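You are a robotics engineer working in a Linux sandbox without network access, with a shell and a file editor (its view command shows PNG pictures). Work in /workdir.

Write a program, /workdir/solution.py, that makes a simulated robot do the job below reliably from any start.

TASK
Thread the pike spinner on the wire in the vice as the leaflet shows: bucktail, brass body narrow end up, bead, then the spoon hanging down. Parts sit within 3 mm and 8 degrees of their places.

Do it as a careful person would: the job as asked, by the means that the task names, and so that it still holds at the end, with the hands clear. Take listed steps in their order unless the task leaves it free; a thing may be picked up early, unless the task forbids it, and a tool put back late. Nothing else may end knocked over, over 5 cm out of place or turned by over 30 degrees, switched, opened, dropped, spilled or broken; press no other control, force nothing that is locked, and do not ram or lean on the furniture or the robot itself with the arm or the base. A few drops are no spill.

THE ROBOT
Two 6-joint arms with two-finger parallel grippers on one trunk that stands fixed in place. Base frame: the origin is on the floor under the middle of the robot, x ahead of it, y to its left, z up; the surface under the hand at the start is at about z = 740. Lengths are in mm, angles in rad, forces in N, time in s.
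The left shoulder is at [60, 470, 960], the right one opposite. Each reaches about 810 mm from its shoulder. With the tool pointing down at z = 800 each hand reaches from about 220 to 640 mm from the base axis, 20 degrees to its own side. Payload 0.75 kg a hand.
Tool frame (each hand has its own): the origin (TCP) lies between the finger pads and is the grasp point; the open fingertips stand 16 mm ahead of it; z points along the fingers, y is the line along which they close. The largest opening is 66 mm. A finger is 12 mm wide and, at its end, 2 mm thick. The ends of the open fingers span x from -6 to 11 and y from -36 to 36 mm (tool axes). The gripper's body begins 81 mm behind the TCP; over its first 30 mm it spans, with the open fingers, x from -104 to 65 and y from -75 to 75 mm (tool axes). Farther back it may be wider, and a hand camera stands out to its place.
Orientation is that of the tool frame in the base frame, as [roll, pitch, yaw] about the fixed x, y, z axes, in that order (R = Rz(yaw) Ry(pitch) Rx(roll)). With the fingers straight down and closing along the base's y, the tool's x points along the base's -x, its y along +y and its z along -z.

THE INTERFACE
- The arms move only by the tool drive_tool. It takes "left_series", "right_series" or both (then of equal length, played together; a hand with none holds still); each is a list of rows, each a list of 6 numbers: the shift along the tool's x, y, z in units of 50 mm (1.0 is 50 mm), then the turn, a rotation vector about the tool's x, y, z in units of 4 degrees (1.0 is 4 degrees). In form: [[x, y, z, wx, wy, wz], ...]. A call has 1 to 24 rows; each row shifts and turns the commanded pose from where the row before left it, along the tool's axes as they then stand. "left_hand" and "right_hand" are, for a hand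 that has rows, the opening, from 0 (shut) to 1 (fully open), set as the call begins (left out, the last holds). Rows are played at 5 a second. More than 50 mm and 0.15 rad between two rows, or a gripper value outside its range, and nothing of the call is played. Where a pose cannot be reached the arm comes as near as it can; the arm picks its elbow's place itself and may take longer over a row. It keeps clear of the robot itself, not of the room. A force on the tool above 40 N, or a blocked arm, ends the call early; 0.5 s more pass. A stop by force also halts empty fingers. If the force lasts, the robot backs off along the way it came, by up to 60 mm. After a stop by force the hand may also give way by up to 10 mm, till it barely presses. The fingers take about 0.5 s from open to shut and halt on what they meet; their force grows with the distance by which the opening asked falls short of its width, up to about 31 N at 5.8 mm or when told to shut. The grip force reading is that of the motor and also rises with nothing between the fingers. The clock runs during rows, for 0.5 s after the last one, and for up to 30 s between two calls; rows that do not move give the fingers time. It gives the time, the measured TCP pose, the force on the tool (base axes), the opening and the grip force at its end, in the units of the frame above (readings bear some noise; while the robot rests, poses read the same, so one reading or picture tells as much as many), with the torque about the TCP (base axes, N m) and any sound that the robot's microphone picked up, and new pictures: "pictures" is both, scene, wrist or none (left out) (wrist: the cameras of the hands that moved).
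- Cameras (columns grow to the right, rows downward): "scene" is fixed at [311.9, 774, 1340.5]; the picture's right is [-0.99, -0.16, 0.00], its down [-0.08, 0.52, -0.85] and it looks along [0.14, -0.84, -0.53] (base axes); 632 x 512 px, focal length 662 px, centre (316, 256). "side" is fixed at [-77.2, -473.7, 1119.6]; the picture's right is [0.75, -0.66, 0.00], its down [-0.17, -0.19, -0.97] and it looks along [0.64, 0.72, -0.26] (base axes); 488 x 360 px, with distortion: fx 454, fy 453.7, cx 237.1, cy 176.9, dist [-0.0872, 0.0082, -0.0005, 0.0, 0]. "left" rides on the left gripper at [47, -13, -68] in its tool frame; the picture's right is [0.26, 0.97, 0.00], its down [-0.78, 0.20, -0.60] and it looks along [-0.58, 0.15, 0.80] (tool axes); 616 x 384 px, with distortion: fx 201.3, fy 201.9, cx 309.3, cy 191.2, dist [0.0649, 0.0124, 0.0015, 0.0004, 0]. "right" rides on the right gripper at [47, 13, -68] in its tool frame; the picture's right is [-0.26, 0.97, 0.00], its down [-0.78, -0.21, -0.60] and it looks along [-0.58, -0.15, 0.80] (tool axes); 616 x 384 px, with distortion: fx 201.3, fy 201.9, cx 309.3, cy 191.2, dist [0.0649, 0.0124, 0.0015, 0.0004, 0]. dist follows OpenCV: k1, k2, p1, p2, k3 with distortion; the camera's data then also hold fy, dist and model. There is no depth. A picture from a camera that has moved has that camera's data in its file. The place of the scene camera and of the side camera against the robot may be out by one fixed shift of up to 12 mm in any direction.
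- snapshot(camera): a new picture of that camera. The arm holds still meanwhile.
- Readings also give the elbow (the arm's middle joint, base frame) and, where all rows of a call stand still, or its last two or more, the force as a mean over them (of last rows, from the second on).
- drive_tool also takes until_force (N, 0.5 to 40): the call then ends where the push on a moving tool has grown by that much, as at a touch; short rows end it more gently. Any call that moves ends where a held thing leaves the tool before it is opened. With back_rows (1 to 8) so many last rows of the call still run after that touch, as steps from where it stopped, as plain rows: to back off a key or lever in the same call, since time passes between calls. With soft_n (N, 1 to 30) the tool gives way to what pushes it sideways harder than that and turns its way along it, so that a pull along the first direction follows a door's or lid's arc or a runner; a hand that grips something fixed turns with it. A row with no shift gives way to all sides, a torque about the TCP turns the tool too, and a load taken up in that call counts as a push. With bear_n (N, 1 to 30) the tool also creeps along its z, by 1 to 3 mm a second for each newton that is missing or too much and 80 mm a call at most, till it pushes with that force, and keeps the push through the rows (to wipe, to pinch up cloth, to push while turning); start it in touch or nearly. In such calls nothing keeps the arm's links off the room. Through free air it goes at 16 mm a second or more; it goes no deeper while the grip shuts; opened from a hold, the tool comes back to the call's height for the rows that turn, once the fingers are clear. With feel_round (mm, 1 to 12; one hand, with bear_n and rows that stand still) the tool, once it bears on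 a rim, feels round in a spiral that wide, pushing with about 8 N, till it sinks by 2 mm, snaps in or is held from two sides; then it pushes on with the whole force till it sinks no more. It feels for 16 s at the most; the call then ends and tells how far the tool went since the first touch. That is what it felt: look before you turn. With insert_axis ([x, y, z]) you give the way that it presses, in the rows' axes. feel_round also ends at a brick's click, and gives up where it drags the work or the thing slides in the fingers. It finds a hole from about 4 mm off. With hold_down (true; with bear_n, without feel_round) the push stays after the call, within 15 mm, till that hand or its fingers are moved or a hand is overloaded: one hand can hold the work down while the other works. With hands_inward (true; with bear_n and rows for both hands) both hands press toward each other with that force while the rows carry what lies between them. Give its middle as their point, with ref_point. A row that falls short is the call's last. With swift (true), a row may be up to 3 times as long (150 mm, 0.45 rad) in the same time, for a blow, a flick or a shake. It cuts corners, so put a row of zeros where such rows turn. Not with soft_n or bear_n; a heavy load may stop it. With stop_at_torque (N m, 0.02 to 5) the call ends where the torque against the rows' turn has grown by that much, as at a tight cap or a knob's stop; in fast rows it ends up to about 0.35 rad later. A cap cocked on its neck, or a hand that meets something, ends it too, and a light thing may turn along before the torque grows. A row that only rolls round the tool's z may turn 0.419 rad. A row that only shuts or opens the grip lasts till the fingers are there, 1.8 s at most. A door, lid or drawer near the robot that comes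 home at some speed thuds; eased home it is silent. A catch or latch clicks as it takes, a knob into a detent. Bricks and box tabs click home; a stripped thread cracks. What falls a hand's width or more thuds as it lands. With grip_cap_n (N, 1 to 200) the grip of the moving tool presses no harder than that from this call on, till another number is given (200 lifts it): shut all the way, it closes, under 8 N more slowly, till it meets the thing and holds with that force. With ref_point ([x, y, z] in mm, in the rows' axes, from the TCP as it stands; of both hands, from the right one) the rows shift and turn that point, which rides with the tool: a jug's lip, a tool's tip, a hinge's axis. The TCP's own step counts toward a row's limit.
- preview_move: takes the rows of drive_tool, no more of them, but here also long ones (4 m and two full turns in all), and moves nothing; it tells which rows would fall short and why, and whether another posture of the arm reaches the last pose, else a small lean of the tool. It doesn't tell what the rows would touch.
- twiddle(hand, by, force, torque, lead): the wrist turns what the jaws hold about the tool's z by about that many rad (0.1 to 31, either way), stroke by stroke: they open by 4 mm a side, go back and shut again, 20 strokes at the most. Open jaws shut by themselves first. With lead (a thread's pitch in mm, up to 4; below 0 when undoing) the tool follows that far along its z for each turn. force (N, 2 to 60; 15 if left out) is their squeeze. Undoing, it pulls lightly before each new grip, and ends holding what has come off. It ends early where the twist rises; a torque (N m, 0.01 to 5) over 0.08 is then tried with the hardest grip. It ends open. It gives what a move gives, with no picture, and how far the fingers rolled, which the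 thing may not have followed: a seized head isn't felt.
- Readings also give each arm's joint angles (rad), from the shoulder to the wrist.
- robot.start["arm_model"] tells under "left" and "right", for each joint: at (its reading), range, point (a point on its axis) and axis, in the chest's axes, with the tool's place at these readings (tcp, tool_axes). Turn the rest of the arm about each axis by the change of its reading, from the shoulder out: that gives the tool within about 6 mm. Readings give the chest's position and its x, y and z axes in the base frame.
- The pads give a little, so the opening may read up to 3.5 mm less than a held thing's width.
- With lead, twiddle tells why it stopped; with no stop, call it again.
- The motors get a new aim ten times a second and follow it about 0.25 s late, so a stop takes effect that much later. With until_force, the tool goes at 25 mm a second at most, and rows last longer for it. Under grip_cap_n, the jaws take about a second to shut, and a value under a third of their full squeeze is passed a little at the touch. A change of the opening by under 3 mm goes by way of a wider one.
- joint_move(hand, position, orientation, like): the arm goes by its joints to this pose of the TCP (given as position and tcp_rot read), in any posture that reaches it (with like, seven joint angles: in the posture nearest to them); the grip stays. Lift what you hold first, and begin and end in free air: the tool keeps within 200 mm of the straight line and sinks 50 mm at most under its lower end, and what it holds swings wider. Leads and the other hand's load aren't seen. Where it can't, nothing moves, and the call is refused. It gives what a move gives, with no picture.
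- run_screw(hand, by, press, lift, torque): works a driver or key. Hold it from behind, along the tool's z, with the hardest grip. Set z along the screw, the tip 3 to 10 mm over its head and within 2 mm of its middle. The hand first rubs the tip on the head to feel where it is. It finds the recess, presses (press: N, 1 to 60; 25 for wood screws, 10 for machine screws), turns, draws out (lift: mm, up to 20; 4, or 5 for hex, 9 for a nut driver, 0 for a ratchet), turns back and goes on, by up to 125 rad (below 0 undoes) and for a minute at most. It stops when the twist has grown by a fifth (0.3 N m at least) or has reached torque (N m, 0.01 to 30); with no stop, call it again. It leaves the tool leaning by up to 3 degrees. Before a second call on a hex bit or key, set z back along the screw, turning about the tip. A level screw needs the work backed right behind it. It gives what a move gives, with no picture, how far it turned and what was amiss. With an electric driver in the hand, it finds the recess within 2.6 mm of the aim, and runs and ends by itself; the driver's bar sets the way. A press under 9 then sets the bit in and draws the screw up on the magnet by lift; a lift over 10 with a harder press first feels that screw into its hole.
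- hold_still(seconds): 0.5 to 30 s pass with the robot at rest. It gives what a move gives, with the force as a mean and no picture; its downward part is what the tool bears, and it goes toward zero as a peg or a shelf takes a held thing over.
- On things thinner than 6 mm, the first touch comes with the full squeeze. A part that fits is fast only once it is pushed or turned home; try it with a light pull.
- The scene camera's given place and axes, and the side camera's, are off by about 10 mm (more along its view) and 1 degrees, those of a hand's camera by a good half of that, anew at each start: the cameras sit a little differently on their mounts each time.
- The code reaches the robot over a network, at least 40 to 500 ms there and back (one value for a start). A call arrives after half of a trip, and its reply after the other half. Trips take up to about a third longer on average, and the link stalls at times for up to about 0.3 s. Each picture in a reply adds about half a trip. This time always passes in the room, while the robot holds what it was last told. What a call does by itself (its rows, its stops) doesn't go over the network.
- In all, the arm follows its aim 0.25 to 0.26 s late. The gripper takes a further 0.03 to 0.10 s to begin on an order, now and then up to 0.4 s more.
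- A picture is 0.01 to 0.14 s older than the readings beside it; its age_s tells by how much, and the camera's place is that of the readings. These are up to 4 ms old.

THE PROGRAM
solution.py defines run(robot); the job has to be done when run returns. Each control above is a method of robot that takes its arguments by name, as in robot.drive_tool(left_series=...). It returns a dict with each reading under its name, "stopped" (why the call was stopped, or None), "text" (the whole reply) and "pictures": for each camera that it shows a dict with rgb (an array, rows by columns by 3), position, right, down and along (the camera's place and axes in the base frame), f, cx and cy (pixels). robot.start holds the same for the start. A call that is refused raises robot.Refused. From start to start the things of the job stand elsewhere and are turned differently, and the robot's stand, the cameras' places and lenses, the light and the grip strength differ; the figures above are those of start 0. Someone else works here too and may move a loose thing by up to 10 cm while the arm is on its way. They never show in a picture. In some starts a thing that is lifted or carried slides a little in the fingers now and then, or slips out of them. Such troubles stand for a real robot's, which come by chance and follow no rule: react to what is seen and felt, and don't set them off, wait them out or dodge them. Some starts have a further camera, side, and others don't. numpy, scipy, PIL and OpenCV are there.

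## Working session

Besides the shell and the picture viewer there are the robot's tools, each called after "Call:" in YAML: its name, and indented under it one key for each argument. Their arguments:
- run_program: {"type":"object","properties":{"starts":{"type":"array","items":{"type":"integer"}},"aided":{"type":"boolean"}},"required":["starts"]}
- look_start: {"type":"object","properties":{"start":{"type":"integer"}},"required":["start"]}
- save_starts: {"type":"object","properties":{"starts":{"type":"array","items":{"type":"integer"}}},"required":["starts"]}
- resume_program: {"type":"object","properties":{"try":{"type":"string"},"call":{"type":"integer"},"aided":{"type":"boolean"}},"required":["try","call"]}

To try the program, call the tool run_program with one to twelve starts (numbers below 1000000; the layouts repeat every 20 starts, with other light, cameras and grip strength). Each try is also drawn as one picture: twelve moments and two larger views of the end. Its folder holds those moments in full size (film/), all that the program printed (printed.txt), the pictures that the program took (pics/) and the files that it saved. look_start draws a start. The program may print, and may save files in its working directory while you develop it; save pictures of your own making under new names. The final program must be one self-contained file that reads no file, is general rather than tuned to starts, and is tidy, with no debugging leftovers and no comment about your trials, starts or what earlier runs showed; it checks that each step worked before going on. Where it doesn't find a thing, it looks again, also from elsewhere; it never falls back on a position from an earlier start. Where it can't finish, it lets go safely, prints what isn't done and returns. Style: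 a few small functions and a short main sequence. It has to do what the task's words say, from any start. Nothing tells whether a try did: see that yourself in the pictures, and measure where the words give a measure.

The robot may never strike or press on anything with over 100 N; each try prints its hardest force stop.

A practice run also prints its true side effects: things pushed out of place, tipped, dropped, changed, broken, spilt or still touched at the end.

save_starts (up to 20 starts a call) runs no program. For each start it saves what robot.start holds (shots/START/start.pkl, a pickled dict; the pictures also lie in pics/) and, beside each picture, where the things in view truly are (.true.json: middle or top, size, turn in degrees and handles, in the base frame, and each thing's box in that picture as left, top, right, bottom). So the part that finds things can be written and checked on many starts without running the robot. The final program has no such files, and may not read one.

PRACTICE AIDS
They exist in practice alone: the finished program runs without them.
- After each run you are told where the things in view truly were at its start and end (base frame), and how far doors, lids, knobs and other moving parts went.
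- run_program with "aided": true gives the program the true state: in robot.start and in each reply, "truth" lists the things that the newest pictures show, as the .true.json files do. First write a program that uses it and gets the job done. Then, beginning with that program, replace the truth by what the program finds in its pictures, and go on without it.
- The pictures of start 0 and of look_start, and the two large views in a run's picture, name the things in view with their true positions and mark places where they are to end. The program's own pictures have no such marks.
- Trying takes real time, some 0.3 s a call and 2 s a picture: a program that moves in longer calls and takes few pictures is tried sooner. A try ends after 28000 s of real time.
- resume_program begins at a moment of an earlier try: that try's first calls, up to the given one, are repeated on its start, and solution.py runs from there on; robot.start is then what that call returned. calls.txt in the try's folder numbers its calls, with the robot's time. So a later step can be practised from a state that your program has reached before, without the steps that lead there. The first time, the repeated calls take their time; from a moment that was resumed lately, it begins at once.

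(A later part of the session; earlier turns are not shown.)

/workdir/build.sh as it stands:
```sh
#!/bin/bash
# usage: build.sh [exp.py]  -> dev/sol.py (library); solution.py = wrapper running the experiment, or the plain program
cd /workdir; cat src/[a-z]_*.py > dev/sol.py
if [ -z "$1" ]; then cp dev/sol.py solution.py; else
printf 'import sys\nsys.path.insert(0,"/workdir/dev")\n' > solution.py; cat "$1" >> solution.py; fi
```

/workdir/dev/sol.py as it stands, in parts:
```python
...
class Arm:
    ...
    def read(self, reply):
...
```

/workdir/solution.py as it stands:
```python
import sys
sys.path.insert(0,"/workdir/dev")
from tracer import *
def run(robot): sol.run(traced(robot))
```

```bash
cd /workdir && cat src/h_plan.py src/i_pick.py
```

```text
# ---------------------------------------------------------------- choosing a grasp

ORDER = ["bucktail", "body", "bead", "spoon"]
HALF_LENGTH = {"bucktail": 20, "body": 14, "bead": 7, "spoon": 7}
SEAT = {"bucktail": 832, "body": 866, "bead": 887, "spoon": 901}
ARRIVAL = {"bucktail": 25, "body": 25, "bead": 25, "spoon": 58}
RUN_UP = 32
SPOTS = sorted(product((-72, -30, 15), (-165, -120, -75, 75, 120, 165)), key=lambda spot: spot[0] + abs(abs(spot[1]) - 115))
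# Where a part can be pinched: the point on it, its width there, whether across or along the bore, and a cost.
PINCHES = {
    "bucktail": [((0, 0, -7), 22, 0, 0), ((0, 0, 0), 21, 0, 1)],
    "body": [((0, 0, -4), 14.8, 0, 0)],
    "bead": [((0, 0, 0), 15.4, 0, 0)],
    "spoon": [((0, 0, 1.5), 9.2, 0, 0)],
}
CARRYING_PINCHES = {
    "bucktail": [((0, 0, 0), 40, 90, 1)],
    "body": [((0, 0, 0), 28, 90, 1)],
    "bead": [((0, 0, 0), 14, 90, 0.5)],
    "spoon": [((14, 0, -28), 26, 0, 1)],
}


class Grasp:
    """A way to take a part: hold is the part's pose in the tool's frame, opening the fingers' gap on the way in."""

    def __init__(self, part, arm, hold, width, opening, cost):
        self.name, self.rest = part.name, part.pose
        self.arm, self.hold, self.width, self.opening, self.cost = arm, hold, width, opening, cost
        self.heading = None

    def tool_for(self, pose):
        return pose @ inverse(self.hold)

    def holds(self):
        """Whether the fingers stand as far apart as the part would keep them."""
        return abs(self.arm.width - self.width + 1.5) < 3.5


def pinches_blade(hold):
    """Whether fingers shut on the spoon's sleeve would come down on its blade."""
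    blade = PIECES["spoon"][1]
    x, y, z = moved(hold, np.r_[blade, (blade[7:] + blade[:-7]) / 2]).T
    low, high, thick = finger_extent(16 - z)
    return ((z < 17) & (x > low - 0.5) & (x < high + 0.5) & (np.abs(y) > 4.6 + 0.096 * (16 - z))).any()


def walk(arm, poses):
    """Joint angles for poses that are passed one after the other, as far as that goes without a turn of the wrist."""
    last = None
    for pose in poses:
        q = arm.solve(pose, last)
        if q is None or (last is not None and np.abs(q - last).max() > 0.6):
            return
        yield (last := q)


def follow(arm, poses):
    """Joint angles for all the poses, or None."""
    path = np.array(list(walk(arm, poses)))
    return path if len(path) == len(poses) else None


def strain(path):
    """How near a path comes to a straight wrist, a straight elbow or the end of a joint's range."""
    return (3 * max(0, 0.55 - np.abs(path[:, 4]).min()) + 2 * max(0, 0.65 - path[:, 2].min())
            + 2 * max(0, 0.25 - np.minimum(path - LOWEST, HIGHEST - path)[:, [1, 3, 4, 5]].min()))


def way_in(tool):
    """Tool poses for a grasp: at the part, lifted off it, and drawn back from it."""
    return [tool, nudged(tool, 14 * UP), tool @ frame([0, 0, -RUN_UP])]


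def deepest_grasp(arm, part, point, axes, width, gauges):
    """The grasp with these tool axes (in the part's frame) that reaches farthest past the point, or None."""
    rising = part.pose[2, :3] @ axes
    for depth, gap in product((8, 6, 5, 4, 3, 2.2), gauges):
        hold = inverse(frame(point - axes @ [3.2 - 0.45 * (8 - depth) * rising[0], 0, 16 - depth], axes))
        path = follow(arm, way_in(part.pose @ inverse(hold)))
        if path is None or gauges[gap](path[2]) < -5:
            return None
        if gauges[gap](path[0]) > 0.4 and gauges[gap](path[2]) > 6 and not (width < 10 and pinches_blade(hold)):
            cost = strain(path) + 0.3 * max(0, 6 - depth) + 0.05 * (16 - gap) + 2 * abs(rising[1])
            return Grasp(part, arm, hold, width, width + gap, cost + 0.05 * max(0, 20 - gauges[gap](path[2])))
    return None


def grasps(room, part, pinches, tilts):
    """All feasible grasps of the part as it lies, the best first."""
    found = []
    for arm, (point, width, roll, extra) in product(room.arms, pinches):
        gauges = {gap: room.gauge(arm, width + gap, but=[part.name], alone=True, stroke=gap) for gap in (16, 9)}
        for tilt, spin in product(tilts, bearing(part.pose[2]) + np.arange(0, 360, 9)):
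            axes = pointing(spin, tilt, roll)
            rising = part.pose[2, :3] @ axes
            on_edges = width != 26 or abs(axes[1, 1]) > 0.97
            if rising[2] < -0.45 and abs(rising[1]) < 0.4 and on_edges:
                grasp = deepest_grasp(arm, part, point, axes, width, gauges)
                if grasp:
                    tool = grasp.tool_for(part.pose)
                    grasp.cost += extra + 2 * sum(np.abs((tool - balk) * [40, 40, 40, 1]).max() < 15 for balk in room.balks)
                    found.append(grasp)
    return sorted(found, key=lambda grasp: grasp.cost)


def on_wire(height, turn=0):
    """The pose of a part on the wire's line, with its origin at that height and turned by so many degrees."""
    return frame(height * UP, rot_z(np.radians(turn)))


def spin_for(hold, heading):
    """The turn of a held part on the wire at which the hand comes from that heading."""
    return heading - bearing(inverse(hold)[:3, 2])


def best_heading(room, name, arm, hold):
    """The cost of threading a part so held, and the heading from which the hand best comes; None if it cannot."""
    clearance = room.gauge(arm, 36, but=["stack", name], alone=True)
    facing, options = heading_of(arm, UP), []
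    for heading in facing + np.arange(-70, 71, 10):
        tools = [on_wire(z, spin_for(hold, heading)) @ inverse(hold)
                 for z in np.linspace(WIRE_TOP + HALF_LENGTH[name] + ARRIVAL[name], SEAT[name] - 3, 4)]
        path = follow(arm, tools + [tools[-1] @ frame([0, 0, -RUN_UP])])
        if path is not None and clearance(path[3]) > 5 and clearance(path[0]) > 20:
            crowding = max(0, (heading - facing) * arm.sign * -1) / 50
            options.append((strain(path) + np.ptp(path[:4, 3]) + abs(heading - facing) / 100 + crowding, heading))
    return min(options, default=None)


def threading_grasp(room, part, favoured=None):
    """The best grasp that lets the same hand thread the part, or None."""
    options, headings = [], {}
    for grasp in grasps(room, part, PINCHES[part.name], range(34, 113, 6)):
        up = grasp.hold[:3, 2]
        key = (grasp.arm.side, round(up[2], 2))
        if key not in headings:
            headings[key] = best_heading(room, part.name, grasp.arm, grasp.hold)
        if headings[key]:
            cost, grasp.heading = headings[key]
            grasp.cost += cost + 2 * max(0, -up[2] - 0.65) + 2 * max(0, up[2])
            grasp.cost -= 0.7 * (grasp.arm is favoured)
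            options.append(grasp)
    return min(options, key=lambda grasp: grasp.cost, default=None)


def resting_places(room, grasp):
    """Poses on free spots of the board in which the hand can leave the part lying as it did (on its side, if upside down)."""
    clearance = room.gauge(grasp.arm, grasp.width + 9, but=[grasp.name], alone=True)
    others, hinge = room.obstacles(grasp.arm, [grasp.name], True), grasp.tool_for(grasp.rest)[:3, 1]
    for spot in SPOTS:
        options = []
        for tip, turn in product((0,) if grasp.rest[2, 2] > -0.7 else (90, -90), np.radians(range(0, 360, 20))):
            axes = rot_z(turn) @ rot_about(tip * hinge) @ grasp.rest[:3, :3]
            points = np.vstack(PIECES[grasp.name]) @ axes.T
            pose = frame([*(spot - points.mean(0)[:2]), BOARD - points[:, 2].min()], axes)
            path = follow(grasp.arm, way_in(grasp.tool_for(pose)))
            balls = Part(grasp.name, pose).balls()
            apart = np.linalg.norm(balls[:, None, :3] - others[:, :3], axis=2) - balls[:, 3:] - others[:, 3]
            if path is not None and apart.min() > 14 and clearance(path[0]) > -1 and clearance(path[2]) > 6:
                options.append((strain(path), pose))
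        yield from sorted(options, key=lambda option: option[0])[:1 if stands(grasp.rest) else None]


def relay(room, part):
    """A grasp, and a pose to carry the part to, from which it is best taken for threading; None if there is none."""
    carrying = grasps(room, part, PINCHES[part.name] + CARRYING_PINCHES[part.name], range(-180, 180, 12))
    options = []
    for grasp in carrying[:12:3]:
        for cost, pose in islice(resting_places(room, grasp), 24):
            onward = threading_grasp(room, Part(part.name, pose))
            if onward:
                options.append((grasp.cost + cost + onward.cost, grasp, pose))
                if cost + onward.cost < 1.2:
                    break
        if options:
            return min(options, key=lambda option: option[0])[1:]
    return None


# ---------------------------------------------------------------- looking for a part

def survey(room, views, names):
    """Note where the named parts are, from pictures of the whole table."""
    for name in names:
        pose, fit = locate(room, name, views)
        if fit > 0.5:
            room.loose[name] = Part(name, pose)


def only(room, arm):
    """Clear the table for this arm and open its fingers."""
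    park(room, room.other(arm))
    if arm.width < OPEN - 3:
        arm.grip(OPEN)


def look_from(room, arm, target, sides, distance=140):
    """Pictures of the target from about these headings and tilts, as far as the hand gets there."""
    views = []
    for heading, tilt in sides:
        q = viewpoint(room, arm, target, distance, heading, tilt, 15)
        if q is not None:
            travel(room, arm, q, 20)
            views.append(arm.look())
    return views


def bore_scores(view, centre, axes):
    """For each direction, how clearly the view shows the bead's bore along it; negative where it should and does not."""
    centre = refine(silhouette("bead"), [view], frame(centre), [1, 1, 1, 0.1, 0.1, 0.1], 0.01)[0][:3, 3]
    eye, side = unit(view.pose[:3, 3] - centre), across(view, centre)
    angles, facing = np.linspace(0, 2 * np.pi, 12, endpoint=False), axes @ eye
    mouths = centre + 6.3 * (np.sign(facing)[:, None] * axes)[:, None]
    rings = mouths + 2.6 * (np.outer(np.cos(angles), side) + np.outer(np.sin(angles), np.cross(eye, side)))
    red = np.log(view.rgb[..., 0] + 10)
    darkness = np.quantile(sample(red, view.pixels(rings)), 0.25, axis=1) - sample(red, view.pixels(mouths))[:, 0]
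    return (np.clip(np.nan_to_num(darkness), 0, 1) - 0.2) * ramp(np.abs(facing), 0.4, 0.7)


def find_bore(room, arm, centre, views):
    """The bead's pose, from these pictures and from more along the likeliest line of its bore."""
    axes = np.array([pointing(heading, 180 - tilt)[:, 2] for tilt in range(0, 91, 3)
                     for heading in np.linspace(0, 360, int(120 * np.sin(np.radians(tilt))) + 1, endpoint=False)])
    axes *= np.where(axes @ [-1, 0, 1] < 0, -1, 1)[:, None]
    scores, tried = sum(bore_scores(view, centre, axes) for view in views), 0
    for _ in range(5):
        axis = axes[(scores - tried).argmax()]
        if scores.max() > 0.75:
            break
        tried = tried + 0.3 * (np.abs(axes @ axis) > 0.9)
        for view in look_from(room, arm, centre, [(bearing(-axis) + turn, 55) for turn in (-20, 20)]):
            scores = scores + bore_scores(view, centre, axes)
    axis = axes[scores.argmax()]
    return frame(centre, np.eye(3) if axis[2] > 0.96 else rot_z(np.radians(bearing(axis))) @ rot_y(np.arccos(axis[2])))


def inspect(room, part):
    """Look at the part from nearby and correct its pose; returns the arm that did, or None if the part is not there."""
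    plan, target = threading_grasp(room, part), moved(part.pose, [4, 0, -10] if part.name == "spoon" else [0, 0, 0])
    first = plan.arm if plan else room.arms[int(target[1] < room.arms[0].base[1, 3])]
    for arm in (first, room.other(first)):
        only(room, arm)
        views = look_from(room, arm, target, [(heading_of(arm, target) + turn, tilt) for turn, tilt in ((-40, 38), (40, 38), (0, 12))])
        if views:
            pose, fit = match(part.name, views, part.pose[:3, 3])
            if fit < 0.6:
                return None
            part.pose = find_bore(room, arm, pose[:3, 3], views) if part.name == "bead" else pose
            return arm
    return None


def find(room, name):
    """The part as it lies now and the arm that saw it; where it is gone, the table is searched for it."""
    for ahead, outward in ((0, 0), (-70, 130), (90, 100), (0, None)):
        arm = name in room.loose and inspect(room, room.loose[name])
        if arm:
            return room.loose[name], arm
        room.loose.pop(name, None)
        if outward is not None:
            views = []
            for arm in room.arms:
                only(room, arm)
                views += overview(room, arm, ahead, outward)
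            survey(room, views + [fixed_view(room.robot, room.scene)], ORDER[ORDER.index(name):])
    raise Lost(f"the {name} is not to be found")


# ---------------------------------------------------------------- picking up and setting down

def recheck(arm, part, reach):
    """Correct the part's pose by a picture from where the hand is; it has to be there still."""
    view, outline = arm.look(), silhouette(part.name)
    shifts = sideways(view, part.pose[:3, 3], reach)
    shift = shifts[(outline_scores(outline, [view], part.pose, shifts) - 0.01 * np.linalg.norm(shifts, axis=1)).argmax()]
    turn = 0.1 if stands(part.pose) or part.name == "bead" else 2
    pose, fit = refine(outline, [view], nudged(part.pose, shift), [0.3, 0.3, 0.3, turn, turn, turn], 0.01, (3, 2))
    if fit < 0.4:
        raise Trouble(f"the {part.name} is not where it was")
    part.pose = pose


def pick(room, part, grasp):
    """Take the part and lift it; grasp.hold then tells how it sits in the hand."""
    arm = grasp.arm
    only(room, arm)
    room.balks.append(grasp.tool_for(part.pose))
    travel(room, arm, follow(arm, way_in(grasp.tool_for(part.pose)))[2], 15)
    recheck(arm, part, 6)
    arm.grip(grasp.opening)
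    arm.go(way_in(grasp.tool_for(part.pose))[2])
    arm.go(grasp.tool_for(part.pose) @ frame([0, 0, -8]), within=1.5, tries=2)
    recheck(arm, part, 1.5)
    if np.linalg.norm(arm.go(grasp.tool_for(part.pose), within=1, tries=4, pace=4)) > 3:
        raise Trouble(f"the fingers do not get round the {part.name}")
    grasp.hold = inverse(arm.tool()) @ part.pose
    arm.grip(grasp.width + 4)
    arm.grip(0)
    if not grasp.holds():
        raise Trouble(f"the {part.name} is not between the fingers")
    arm.held, tool = grasp, arm.tool()
    del room.loose[part.name], room.balks[-1]
    for pose in (nudged(tool, 14 * UP), nudged(tool @ frame([0, 0, -RUN_UP]), 14 * UP)):
        arm.go(pose)


def let_go(arm):
    """Open the fingers a little and draw them back."""
    tool, width, arm.held = arm.tool(), arm.width, None
    arm.grip(width + 4.5)
    arm.grip(width + 11)
    arm.go(tool @ frame([0, 0, -RUN_UP]))


def set_down(room, grasp, pose):
    """Leave the held part on the board in that pose."""
    arm = grasp.arm
    travel(room, arm, arm.solve(nudged(grasp.tool_for(pose), 35 * UP), bend=0.05), 15)
    arm.go(nudged(grasp.tool_for(pose), 6 * UP))
    arm.go(nudged(grasp.tool_for(pose), -2.5 * UP), pace=2)
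    room.loose[grasp.name] = Part(grasp.name, pose)
    let_go(arm)
```

```bash
cd /workdir && cat src/j_wire.py src/k_thread.py src/l_turn.py src/m_main.py; cat dev/x6.py dev/tracer.py
```

```text
# ---------------------------------------------------------------- seeing the wire and the part in the hand

def across(view, point):
    """The level direction at right angles to the view's line of sight to the point."""
    return unit(np.cross(point - view.pose[:3, 3], UP))


def sideways(view, point, reach):
    """A square grid of shifts at right angles to the view's line of sight to the point."""
    side, steps = across(view, point), np.arange(-reach, reach + 0.1, 0.5)
    return plan_grid(steps, steps, 0).reshape(-1, 3) @ [side, unit(np.cross(side, point - view.pose[:3, 3])), UP]


def find_wire(view, tip, reach, part):
    """How far across from tip the view shows the wire, or None where it does not; the part may cover it."""
    heights, offsets = np.arange(-42, -3, 0.75), np.arange(-reach - 2, reach + 2.05, 0.1)
    points = tip + heights[:, None, None] * UP + offsets[:, None] * across(view, tip)
    strip = gaussian_filter1d(sample(view.tone, view.pixels(points)), 1, axis=0)
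    covered = behind_fingers(view, moved(inverse(view.pose), points.reshape(-1, 3)), 1.5)
    covered |= part.hides(view.pose[:3, 3], 2 * points.reshape(-1, 3) - view.pose[:3, 3], 1.5)
    strip[covered.reshape(strip.shape[:2])] = np.nan
    ridge = np.minimum(*(np.linalg.norm(strip[:, 20:-20] - beside, axis=2) for beside in (strip[:, 4:-36], strip[:, 36:-4])))
    score = gaussian_filter1d(np.nansum(ridge / (ridge + 4), 0) / (np.isfinite(ridge).sum(0) + 12), 2)
    best, usual = score.argmax(), np.quantile(score, 0.3)
    near = np.maximum(score - 0.6 * score[best] - 0.4 * usual, 0) * (np.abs(np.arange(len(score)) - best) < 14)
    return near @ offsets[20:-20] / near.sum() if score[best] - usual > 0.15 and np.isfinite(ridge[:, best]).sum() > 12 else None


def fingertips(width, name, hold):
    """The outline of the ends of two fingers that hold a part, as another camera sees them."""
    def outline(view, pose):
        fingers, kept = finger_frames(pose, width), []
        for finger, other in (fingers, fingers[::-1]):
            points, normals = rim(view, finger, FINGER, 120)
            seen, free = moved(finger, points), points[:, 2] > -15
            free &= ~hidden(inverse(other)[:3, 3], moved(inverse(other), seen), FINGER_FACES, -0.9)
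            free &= ~Part(name, pose @ hold).hides(np.zeros(3), seen, -0.9)
            kept.append(np.c_[moved(inverse(pose), seen), normals][free])
        return np.hsplit(np.vstack(kept), [3])
    return outline


def find_hand(view, arm, name, hold):
    """Shift the other hand's view so that it shows this hand where it is reckoned to be; returns the shift."""
    tool = arm.tool()
    shifts = sideways(view, tool[:3, 3], 17)
    fingers = outline_scores(fingertips(arm.width, name, hold), [view], tool, shifts)
    part = outline_scores(silhouette(name), [view], tool @ hold, shifts).reshape(int(len(shifts) ** 0.5), -1)
    shift = shifts[(fingers + 0.7 * cv2.dilate(part, np.ones((13, 13))).ravel() - 0.0005 * (shifts ** 2).sum(1)).argmax()]
    view.pose = nudged(view.pose, -shift)
    view.fingers = view.fingers + finger_frames(inverse(view.pose) @ tool, arm.width)
    return shift


def rough_holds(name, views, tool, hold):
    """The holds that fit the views best: one close to the given hold and one after a long slide."""
    steps = np.arange(-14, 14.1, 0.7)
    sight = unit(hold[:3, 3] - moved(inverse(tool), views[0].pose[:3, 3]))
    slides = np.outer(steps, unit(np.cross(sight, [0, 1, 0])))
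    tilts = range(-16, 17, 4) if len(views) > 1 and name != "bead" else [0]
    options, outline = ([], []), silhouette(name)
    for depth, tilt, roll in product(1.2 * np.arange(-13, 9), tilts, range(-28, 29, 7) if name == "spoon" else [0]):
        guess = nudged(hold, depth * sight * [1, 0, 1] - [0, hold[1, 3], 0], [0, tilt, 0]) @ frame(axes=rot_about([0, 0, roll]))
        scores = outline_scores(outline, views, tool @ guess, slides @ tool[:3, :3].T) - (tilt / 60) ** 2 - (roll / 150) ** 2
        for kept, doubt in zip(options, (1, 0.05)):
            weighed = scores - doubt * (0.002 * steps ** 2 + 0.004 * depth ** 2)
            kept.append((weighed.max(), nudged(guess, slides[weighed.argmax()])))
    return [max(kept, key=lambda option: option[0])[1] for kept in options]


def fit_hold(name, views, tool, hold):
    """How the part sits in the hand, from the hand's own view and maybe the other hand's; and how well that fits."""
    def fitted(pose):
        def placed(x, view):
            return inverse(view.pose) @ nudged(pose, x[:3] + x[6] * UP * views.index(view), x[3:6])

        spread = np.repeat([0.5, 0.01 if name == "bead" else 2, 0.5], [3, 3, 1])
        x, shares = fit_edges(views, "rgb", silhouette(name, 60), placed, spread, (3, 2, 2), 3)
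        return inverse(tool) @ nudged(pose, x[:3], x[3:6]), shares.mean()

    near, far = (fitted(tool @ guess) for guess in rough_holds(name, views, tool, hold))
    return far if far[1] > near[1] + 0.07 else near


# ---------------------------------------------------------------- threading

class Aim:
    """A held part and the wire's tip, both as the holding arm has to reckon with them."""

    def __init__(self, grasp):
        self.name, self.grasp, self.arm = grasp.name, grasp, grasp.arm
        self.tip, self.sightings = WIRE_TOP * UP, {}

    def part(self):
        return Part(self.name, self.arm.tool() @ self.grasp.hold)

    def mouth(self):
        """Where the lower end of the part's bore is, from the wire's tip."""
        return moved(self.part().pose, [0, 0, -HALF_LENGTH[self.name]]) - self.tip

    def tool(self, gap, beside=(0, 0)):
        """The tool pose that holds the part upright, with its lower end so far above the tip."""
        axes = rot_z(np.radians(spin_for(self.grasp.hold, self.grasp.heading)))
        return self.grasp.tool_for(frame(self.tip + [*beside, HALF_LENGTH[self.name] + gap], axes))

    def note_wire(self, view, key):
        """Correct the tip's place by where the view shows the wire; tells whether it does."""
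        top = self.tip + min(0, self.mouth()[2]) * UP
        offset = find_wire(view, top, 4 if key in self.sightings else 9, self.part())
        if offset is not None:
            normal = across(view, top)
            self.sightings[key] = (normal, normal @ top + offset)
            normals, places = map(np.array, zip(*self.sightings.values()))
            self.tip = self.tip + np.linalg.lstsq(normals, places - normals @ self.tip, rcond=0.1)[0]
        return offset is not None

    def note_hold(self, views):
        hold, fit = fit_hold(self.name, views, self.arm.tool(), self.grasp.hold)
        if fit < 0.45 or not self.grasp.holds():
            raise Trouble(f"the {self.name} does not sit in the fingers as it should")
        self.grasp.hold = hold

    def sight_alone(self):
        """See the part and the wire with the holding hand's camera, stepping aside if the part covers the wire."""
        for step in (0, 22, -22, 34, -34):
            self.arm.go(nudged(self.tool(16), step * (self.tool(16) @ self.grasp.hold)[:3, 1]))
            view = self.arm.look()
            if step == 0:
                self.note_hold([view])
            if self.note_wire(view, "own"):
                return
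        raise Trouble("the wire is not to be seen")

    def sight(self, watcher):
        """See the part and the wire with both hands' cameras."""
        own, other = self.arm.look(), watcher.look()
        self.tip[2] = WIRE_TOP - find_hand(other, self.arm, self.name, self.grasp.hold)[2]
        self.note_hold([own, other])
        self.note_wire(own, "own")
        self.note_wire(other, "other")
        if "other" not in self.sightings:
            raise Trouble("the wire is not to be seen from the side")


def slip_on(aim, watcher, beside):
    """Try to bring the part down over the wire's tip; tells whether the wire is then in its bore."""
    arm = aim.arm
    for _ in range(3):
        arm.go(aim.tool(8, beside))
        if np.linalg.norm(arm.go(aim.tool(3.5, beside), pace=3)[:2]) < 1:
            break
    for gap in (-7, -16):
        if arm.go(aim.tool(gap, beside), pace=2.5)[2] < (-5 if gap < -10 else -6):
            return False
    aim.sight(watcher)
    return aim.mouth()[2] < -10 and np.linalg.norm(aim.mouth()[:2]) < 3


def lower(aim):
    """Slide the part down the wire till just above its seat, giving way to where the wire guides it."""
    bottom = SEAT[aim.name] + 2 - HALF_LENGTH[aim.name] - WIRE_TOP
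    for gap in np.linspace(aim.mouth()[2], bottom, int((aim.mouth()[2] - bottom) / 18) + 2)[1:]:
        aim.tip[:2] += 0.4 * aim.mouth()[:2]
        if aim.arm.go(aim.tool(gap), pace=4)[2] < -9:
            raise Trouble(f"the {aim.name} sticks on the wire")


def lift_off(grasp):
    """Take a part that is held on or next to the wire up clear of it."""
    x, y, z = (grasp.arm.tool() @ grasp.hold)[:3, 3]
    if np.hypot(x, y) < 25 and z > SEAT[grasp.name] - 10:
        for _ in np.arange(z, WIRE_TOP + HALF_LENGTH[grasp.name] + ARRIVAL[grasp.name] - 8, 15):
            grasp.arm.go(nudged(grasp.arm.tool(), 15 * UP), pace=5)


def thread(room, grasp):
    """Take the held part over the wire's tip and down to its seat."""
    arm, aim = grasp.arm, Aim(grasp)
    watcher = room.other(arm)
    travel(room, arm, arm.solve(aim.tool(ARRIVAL[grasp.name]), bend=0.1), 20)
    aim.sight_alone()
    arm.go(aim.tool(16))
    travel(room, watcher, viewpoint(room, watcher, aim.tip + 5 * UP, 140, grasp.heading + 90 * watcher.sign, 85, 20), 20)
    aim.sight(watcher)
    for ahead, left in ((0, 0), (0, 0), (1.7, 0), (-1.7, 0), (0, 1.7), (0, -1.7)):
        arm.go(aim.tool(10))
        aim.sight(watcher)
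        if slip_on(aim, watcher, rot_z(np.radians(grasp.heading))[:2, :2] @ [ahead, left]):
            park(room, watcher)
            return lower(aim)
        arm.go(nudged(arm.tool(), (8 - aim.mouth()[2]) * UP), pace=5)
    raise Trouble(f"the {grasp.name} does not go on the wire")


# ---------------------------------------------------------------- the parts on the wire

BLADE_WAY, BLADE_LEAN = -90, np.radians(8)


def seated(name, yaw):
    """The parts up to the named one on their seats; the spoon hangs with its blade leaning in."""
    return [Part(each, on_wire(SEAT[each], yaw) @ frame(axes=rot_y(BLADE_LEAN * (each == "spoon"))))
            for each in ORDER[:ORDER.index(name) + 1]]


def stack_shift(view, parts):
    """How well the view shows the parts on the wire, and how far beside their reckoned place."""
    middle = on_wire(np.mean([part.pose[2, 3] for part in parts]))

    def outline(view, _):
        kept = []
        for part in parts:
            points, normals = silhouette(part.name, 30, [other for other in parts if other is not part])(view, inverse(view.pose) @ part.pose)
            kept.append(np.c_[moved(inverse(middle) @ part.pose, points), normals])
        return np.hsplit(np.vstack(kept), [3])

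    shifts = sideways(view, middle[:3, 3], 11)
    scores = outline_scores(outline, [view], middle, shifts) - 0.0003 * (shifts ** 2).sum(1)
    return scores.max(), shifts[scores.argmax()]


def fit_on_seat(name, views):
    """The pose on its seat that fits the part best to the views, and how well it does."""
    def rough(yaws):
        return max(yaws, key=lambda yaw: sum(stack_shift(view, seated(name, yaw))[0] for view in views))

    yaw = rough(rough(range(0, 360, 12)) + np.arange(-9, 10, 3)) if name == "spoon" else 0
    *below, part = parts = seated(name, yaw)
    for view in views:
        view.pose = nudged(view.pose, -stack_shift(view, parts)[1])
    return refine(silhouette(name, 60, below), views, part.pose, [0.4, 0.4, 0.4, 1.5, 1.5, 6], 0.5, (3, 2, 2))


def on_seat(room, name):
    """The part's pose if the hands' cameras show it on its seat, or else None."""
    views = []
    for arm in sorted(room.arms, key=lambda arm: np.linalg.norm(arm.tool()[:2, 3])):
        only(room, arm)
        views += look_from(room, arm, (SEAT[name] - 15) * UP, [(heading_of(arm, UP) + 20 * arm.sign, 80)], 130)
    pose, fit = fit_on_seat(name, views)
    return pose if fit > 0.58 else None


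def turns_for(room, grasp, yaw):
    """The yaws through which a hand that holds the spoon on the wire gets its blade nearest to its place."""
    arm, error, options = grasp.arm, wrapped(BLADE_WAY - yaw), []
    clearance = room.gauge(arm, 26, but=["stack", "spoon"], alone=True)

    def free(q):
        back = arm.solve(arm.tool(q) @ frame([0, 0, -RUN_UP]), q, bend=0.12)
        return back is not None and (q > LOWEST).all() and (q < HIGHEST).all() and clearance(q) > 8

    for turn in (error, error - 360 * np.sign(error)):
        turns = np.linspace(yaw, yaw + turn, int(abs(turn) / 7) + 2)
        path = takewhile(free, walk(arm, (grasp.tool_for(on_wire(SEAT["spoon"], each)) for each in turns)))
        options.append(list(turns[:len(list(path))]))
    return min(options, key=lambda turns: abs(wrapped(BLADE_WAY - turns[-1])) + len(turns) / 10 if turns else 999)


def swivel(grasp, turns):
    """Turn the held spoon about the wire, giving way to it."""
    centre = (grasp.arm.tool() @ grasp.hold)[:3, 3]
    for turn in turns[1:]:
        centre[:2] -= 0.4 * grasp.arm.go(grasp.tool_for(frame(centre, rot_z(np.radians(turn)))), pace=6)[:2]


def sleeve_grasp(room, yaw):
    """The grasp on the threaded spoon's sleeve that turns it best, and the yaws it passes."""
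    options, spoon = [], Part("spoon", on_wire(SEAT["spoon"], yaw))
    for arm, tilt, side, askew in product(room.arms, (40, 55, 70, 85), (0, 180), range(-30, 31, 10)):
        axes = pointing(side + askew, tilt)
        grasp = Grasp(spoon, arm, inverse(frame(2 * UP - axes @ [3.2, 0, 11], axes)), 9.2, 26, abs(askew) / 8 + abs(tilt - 60) / 15)
        turns = [] if pinches_blade(grasp.hold) else turns_for(room, grasp, yaw)
        if len(turns) > 1:
            options.append((abs(wrapped(BLADE_WAY - turns[-1])) + grasp.cost, grasp, turns))
    if not options:
        raise Lost("no hand gets at the spoon to turn it")
    return min(options, key=lambda option: option[0])[1:]


def turn_spoon(room, yaw):
    """Pinch the threaded spoon's sleeve and turn the blade towards its place."""
    grasp, turns = sleeve_grasp(room, yaw)
    arm, tool, back = grasp.arm, grasp.tool_for(grasp.rest), frame([0, 0, -RUN_UP])
    only(room, arm)
    travel(room, arm, arm.solve(tool @ back, bend=0.1), 15)
    seen = nudged(tool, stack_shift(arm.look(), seated("spoon", yaw))[1])
    arm.grip(grasp.opening)
    arm.go(seen @ back)
    arm.go(seen @ frame([0, 0, -10]), within=1.5, tries=2)
    arm.go(nudged(tool, stack_shift(arm.look(), seated("spoon", yaw))[1]), tries=3, pace=4)
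    arm.grip(grasp.width + 4)
    arm.grip(0)
    if grasp.holds():
        swivel(grasp, turns)
    let_go(arm)


# ---------------------------------------------------------------- the job

def recover(room):
    """Set down what a hand still holds and take both hands clear."""
    for arm in sorted(room.arms, key=lambda arm: bool(arm.held)):
        grasp = arm.held
        with suppress(Trouble):
            if grasp and grasp.holds():
                lift_off(grasp)
                for _, pose in islice(resting_places(room, grasp), 1):
                    set_down(room, grasp, pose)
            elif room.gauge(arm, arm.width)(arm.joints) < 15:
                let_go(arm)
            else:
                arm.held = None
        park(room, arm)


def attempt(room, name, patience):
    """Thread the part or, if it lies awkwardly, carry it to where it can be taken for that."""
    part, arm = find(room, name)
    grasp = threading_grasp(room, part, arm)
    detour = (grasp is None or grasp.cost > patience) and relay(room, part)
    if detour:
        pick(room, part, detour[0])
        set_down(room, *detour)
    elif grasp:
        pick(room, part, grasp)
        thread(room, grasp)
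        if name == "spoon":
            swivel(grasp, turns_for(room, grasp, spin_for(grasp.hold, grasp.heading)))
        let_go(grasp.arm)
    else:
        raise Lost(f"the {name} lies where no hand can take it")


def put_on(room, name):
    """Get the part onto its seat on the wire; returns its pose there."""
    for patience in np.arange(2.5, 7, 0.5):
        try:
            attempt(room, name, patience)
        except Lost:
            raise
        except Trouble as trouble:
            print(f"Trying again: {trouble}.")
            recover(room)
        pose = None if name in room.loose else on_seat(room, name)
        if pose is not None:
            return pose
    raise Lost(f"the {name} did not go on the wire")


def set_blade(room, pose):
    """Turn the threaded spoon till its blade hangs on the side that the leaflet shows."""
    for _ in range(8):
        if pose is None:
            raise Lost("the spoon is not to be seen on its seat")
        room.loose["spoon"], yaw = Part("spoon", pose), bearing(pose[:3, 0])
        if abs(wrapped(yaw - BLADE_WAY)) < 4:
            return
        try:
            turn_spoon(room, yaw)
        except Trouble as trouble:
            print(f"Trying again: {trouble}.")
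            recover(room)
        pose = on_seat(room, "spoon")
    raise Lost("the spoon does not stay turned as it should")


def run(robot):
    room, steps = Room(robot), [f"threading the {name}" for name in ORDER] + ["turning the blade to the right"]
    try:
        survey(room, calibrate(room), ORDER)
        for name in ORDER:
            pose = put_on(room, name)
            steps.pop(0)
        set_blade(room, pose)
        print("The spinner is threaded.")
    except (Trouble, robot.Refused) as trouble:
        print(f"Not done: {', '.join(steps)}; {trouble}.")
    with suppress(Trouble, robot.Refused):
        recover(room)
from tracer import *
def run(robot): sol.run(traced(robot))
from hook import *
import traceback
S={}
def true(k):
    r=S['robot']
    if k not in r.truth or r.start_vice is None: return ''
    t=r.truth[k]; return f"true {rel(r,k)} y{t['yaw']:.0f} t{t['tilt']}"
def pp(T): return f'{T[:3,3].round(1)} {angles(T)}'
def dump(kind,o):
    n=S['robot'].n; save(f'd_{kind}_{n}.pkl',o)
def slimv(v):
    v=lean(copy(v)); v.rgb=v.rgb.astype(np.float16); return v
def wrap(name,after=None,before=None,owner=sol):
    f=getattr(owner,name); f=getattr(f,'orig',f)
    def g(*a,**k):
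        if before: before(*a,**k)
        o=f(*a,**k)
        if after: after(o,*a,**k)
        return o
    g.orig=f; setattr(owner,name,g)
def L(*a): log(S['robot'].n,*a)
def install(robot):
    S['robot']=robot
    wrap('attempt',before=lambda room,name,p: checkpoint(robot,room,f'{robot.n}',k=name))
    wrap('turn_spoon',before=lambda room,yaw: checkpoint(robot,room,f'{robot.n}',k='turn',yaw=yaw))
    wrap('survey',lambda o,room,v,names: L('survey',*[f'{k} {room.loose[k].pose[:3,3].round()}' for k in room.loose]))
    def m(o,name,views,place,reach=9):
        if traceback.extract_stack()[-3].name=='inspect':
            L('match',name,len(views),round(o[1],2),pp(o[0]),true(name))
            if o[1]<.7: dump('match',(name,[slimv(v) for v in views],place,o))
    wrap('match',m)
    def fb(o,room,arm,c,views): L('bore',pp(o))
    wrap('find_bore',fb)
    wrap('relay',lambda o,room,part: L('relay',o and (o[0].arm.side,o[0].width,pp(o[1]))))
    wrap('pick',lambda o,room,part,g: L('  picked w',g.arm.width,'hold',g.hold[:3,3]),lambda room,part,g: L('pick',g.name,g.arm.side,round(g.cost,1),'hold',g.hold[:3,3],g.hold[:3,2],'heading',g.heading and round(g.heading)))
    wrap('set_down',lambda o,room,g,pose: L('set down',pp(pose)))
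    wrap('sight',lambda o,a,w: L('    sight tip',a.tip.round(1),'mouth',a.mouth().round(1),'hold',a.grasp.hold[:3,3].round(1),S['shares'],true(a.name)),owner=Aim)
    def fh(o,name,views,tool,hold):
        S['shares']=round(o[1],2); S['pend']=(name,[slimv(v) for v in views],tool,hold,o,true(name)); dump('hold',S['pend'])
        if len(views)==1: L('    alone',o[0][:3,3].round(1),S['shares'])
    wrap('fit_hold',fh)
    wrap('lower',lambda o,a: L('  lowered',(a.part().pose[:3,3]-a.tip+[0,0,942]).round(1),robot.last[a.arm.side+'_ft_force']))
    wrap('swivel',lambda o,g,t: L('  swivel',g.arm.side,np.round(t[:1]+t[-1:]),'w',g.arm.width,'at',pp(g.arm.tool()@g.hold),'yaw',round(bearing((g.arm.tool()@g.hold)[:3,0]))))
    wrap('sleeve_grasp',lambda o,room,yaw: L('sleeve',o[0].arm.side,o[0].hold[:3,2],round(bearing(inverse(o[0].hold)[:3,2]))))
    def al(o,v,parts):
        if traceback.extract_stack()[-3].name=='turn_spoon': L('    align',round(o[0],2),o[1].round(1))
    wrap('stack_shift',al)
    def seat(o,name,views):
        L('seat',name,len(views),round(o[1],2),pp(o[0]),'yaw',round(bearing(o[0][:3,0])),true(name),'vice',true('vice')); dump('seat',(name,[slimv(v) for v in views],o,robot.truth.get(name)))
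    wrap('fit_on_seat',seat)
    def pr(*a): L('PRINT',*a); builtins.print(robot.n,*[str(x)[:110] for x in a])
    sol.print=pr
def traced(robot):
    robot=Rec(robot); robot.start_vice=robot.truth['vice']['centre'] if 'vice' in robot.truth else None
    install(robot); return robot
```

```bash
cd /workdir && ./build.sh && python -c "import ast;ast.parse(open('solution.py').read())" && wc solution.py
```

```text
 1567  9472 74197 solution.py
```

Call:
run_program:
  starts: [31,32]

```text
start 31: the program ran to its end; ended at 1047 s after 529 calls; force stops 0; side effects: none; picture: runs/028_start31/film.png
truly, at the start (base frame, mm): yellow bucktail middle [375.0, 52.0, 760.0], turned -35.0 degrees; brass spinner body middle [425.0, 222.0, 764.0], turned 113.0 degrees; red bead middle [428.0, 76.0, 757.0], turned -122.0 degrees; spinner spoon middle [376.0, -35.0, 744.0], turned 110.0 degrees; spinner vice middle [520.0, 150.0, 846.0], turned -90.0 degrees; spinner board middle [520.0, 150.0, 779.0], turned -90.0 degrees; pike spinner leaflet middle [774.0, 159.0, 873.0], turned -92.0 degrees
truly, at the end (base frame, mm): yellow bucktail middle [520.0, 151.0, 832.0], turned -54.0 degrees; brass spinner body middle [520.0, 150.0, 866.0], turned 67.0 degrees; red bead middle [519.0, 150.0, 887.0], turned -131.0 degrees; spinner spoon middle [520.0, 146.0, 880.0], turned -97.0 degrees; spinner vice middle [520.0, 151.0, 846.0], turned -90.0 degrees
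Trying again: the left hand cannot get there.
Trying again: the left hand cannot get there.
Trying again: the left hand cannot get there.
Trying again: the left hand cannot get there.
Trying again: the left hand cannot get there.
Trying again: the left hand cannot get there.
Trying again: the left hand cannot get there.
Trying again: the left hand cannot get there.
Not done: turning the blade to the right; the spoon does not stay turned as it should.

start 32: the program ran to its end; ended at 829 s after 437 calls; force stops 0; side effects: none; picture: runs/028_start32/film.png
truly, at the start (base frame, mm): yellow bucktail middle [377.0, -17.0, 760.0], turned -71.0 degrees; brass spinner body middle [486.0, 105.0, 764.0], turned 155.0 degrees; red bead middle [425.0, -91.0, 757.0], turned -97.0 degrees; spinner spoon middle [455.0, 57.0, 758.0], turned 131.0 degrees; spinner vice middle [520.0, -50.0, 846.0], turned -90.0 degrees; spinner board middle [520.0, -50.0, 779.0], turned -90.0 degrees
truly, at the end (base frame, mm): yellow bucktail middle [519.0, -50.0, 832.0], turned -9.0 degrees; brass spinner body middle [520.0, -50.0, 866.0], turned 98.0 degrees; red bead middle [520.0, -50.0, 887.0], turned -56.0 degrees; spinner spoon middle [470.0, 58.0, 762.0], turned 35.0 degrees
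Trying again: the spoon is not between the fingers.
Trying again: the spoon is not where it was.
Trying again: the spoon is not where it was.
Not done: threading the spoon, turning the blade to the right; the spoon lies where no hand can take it.
```

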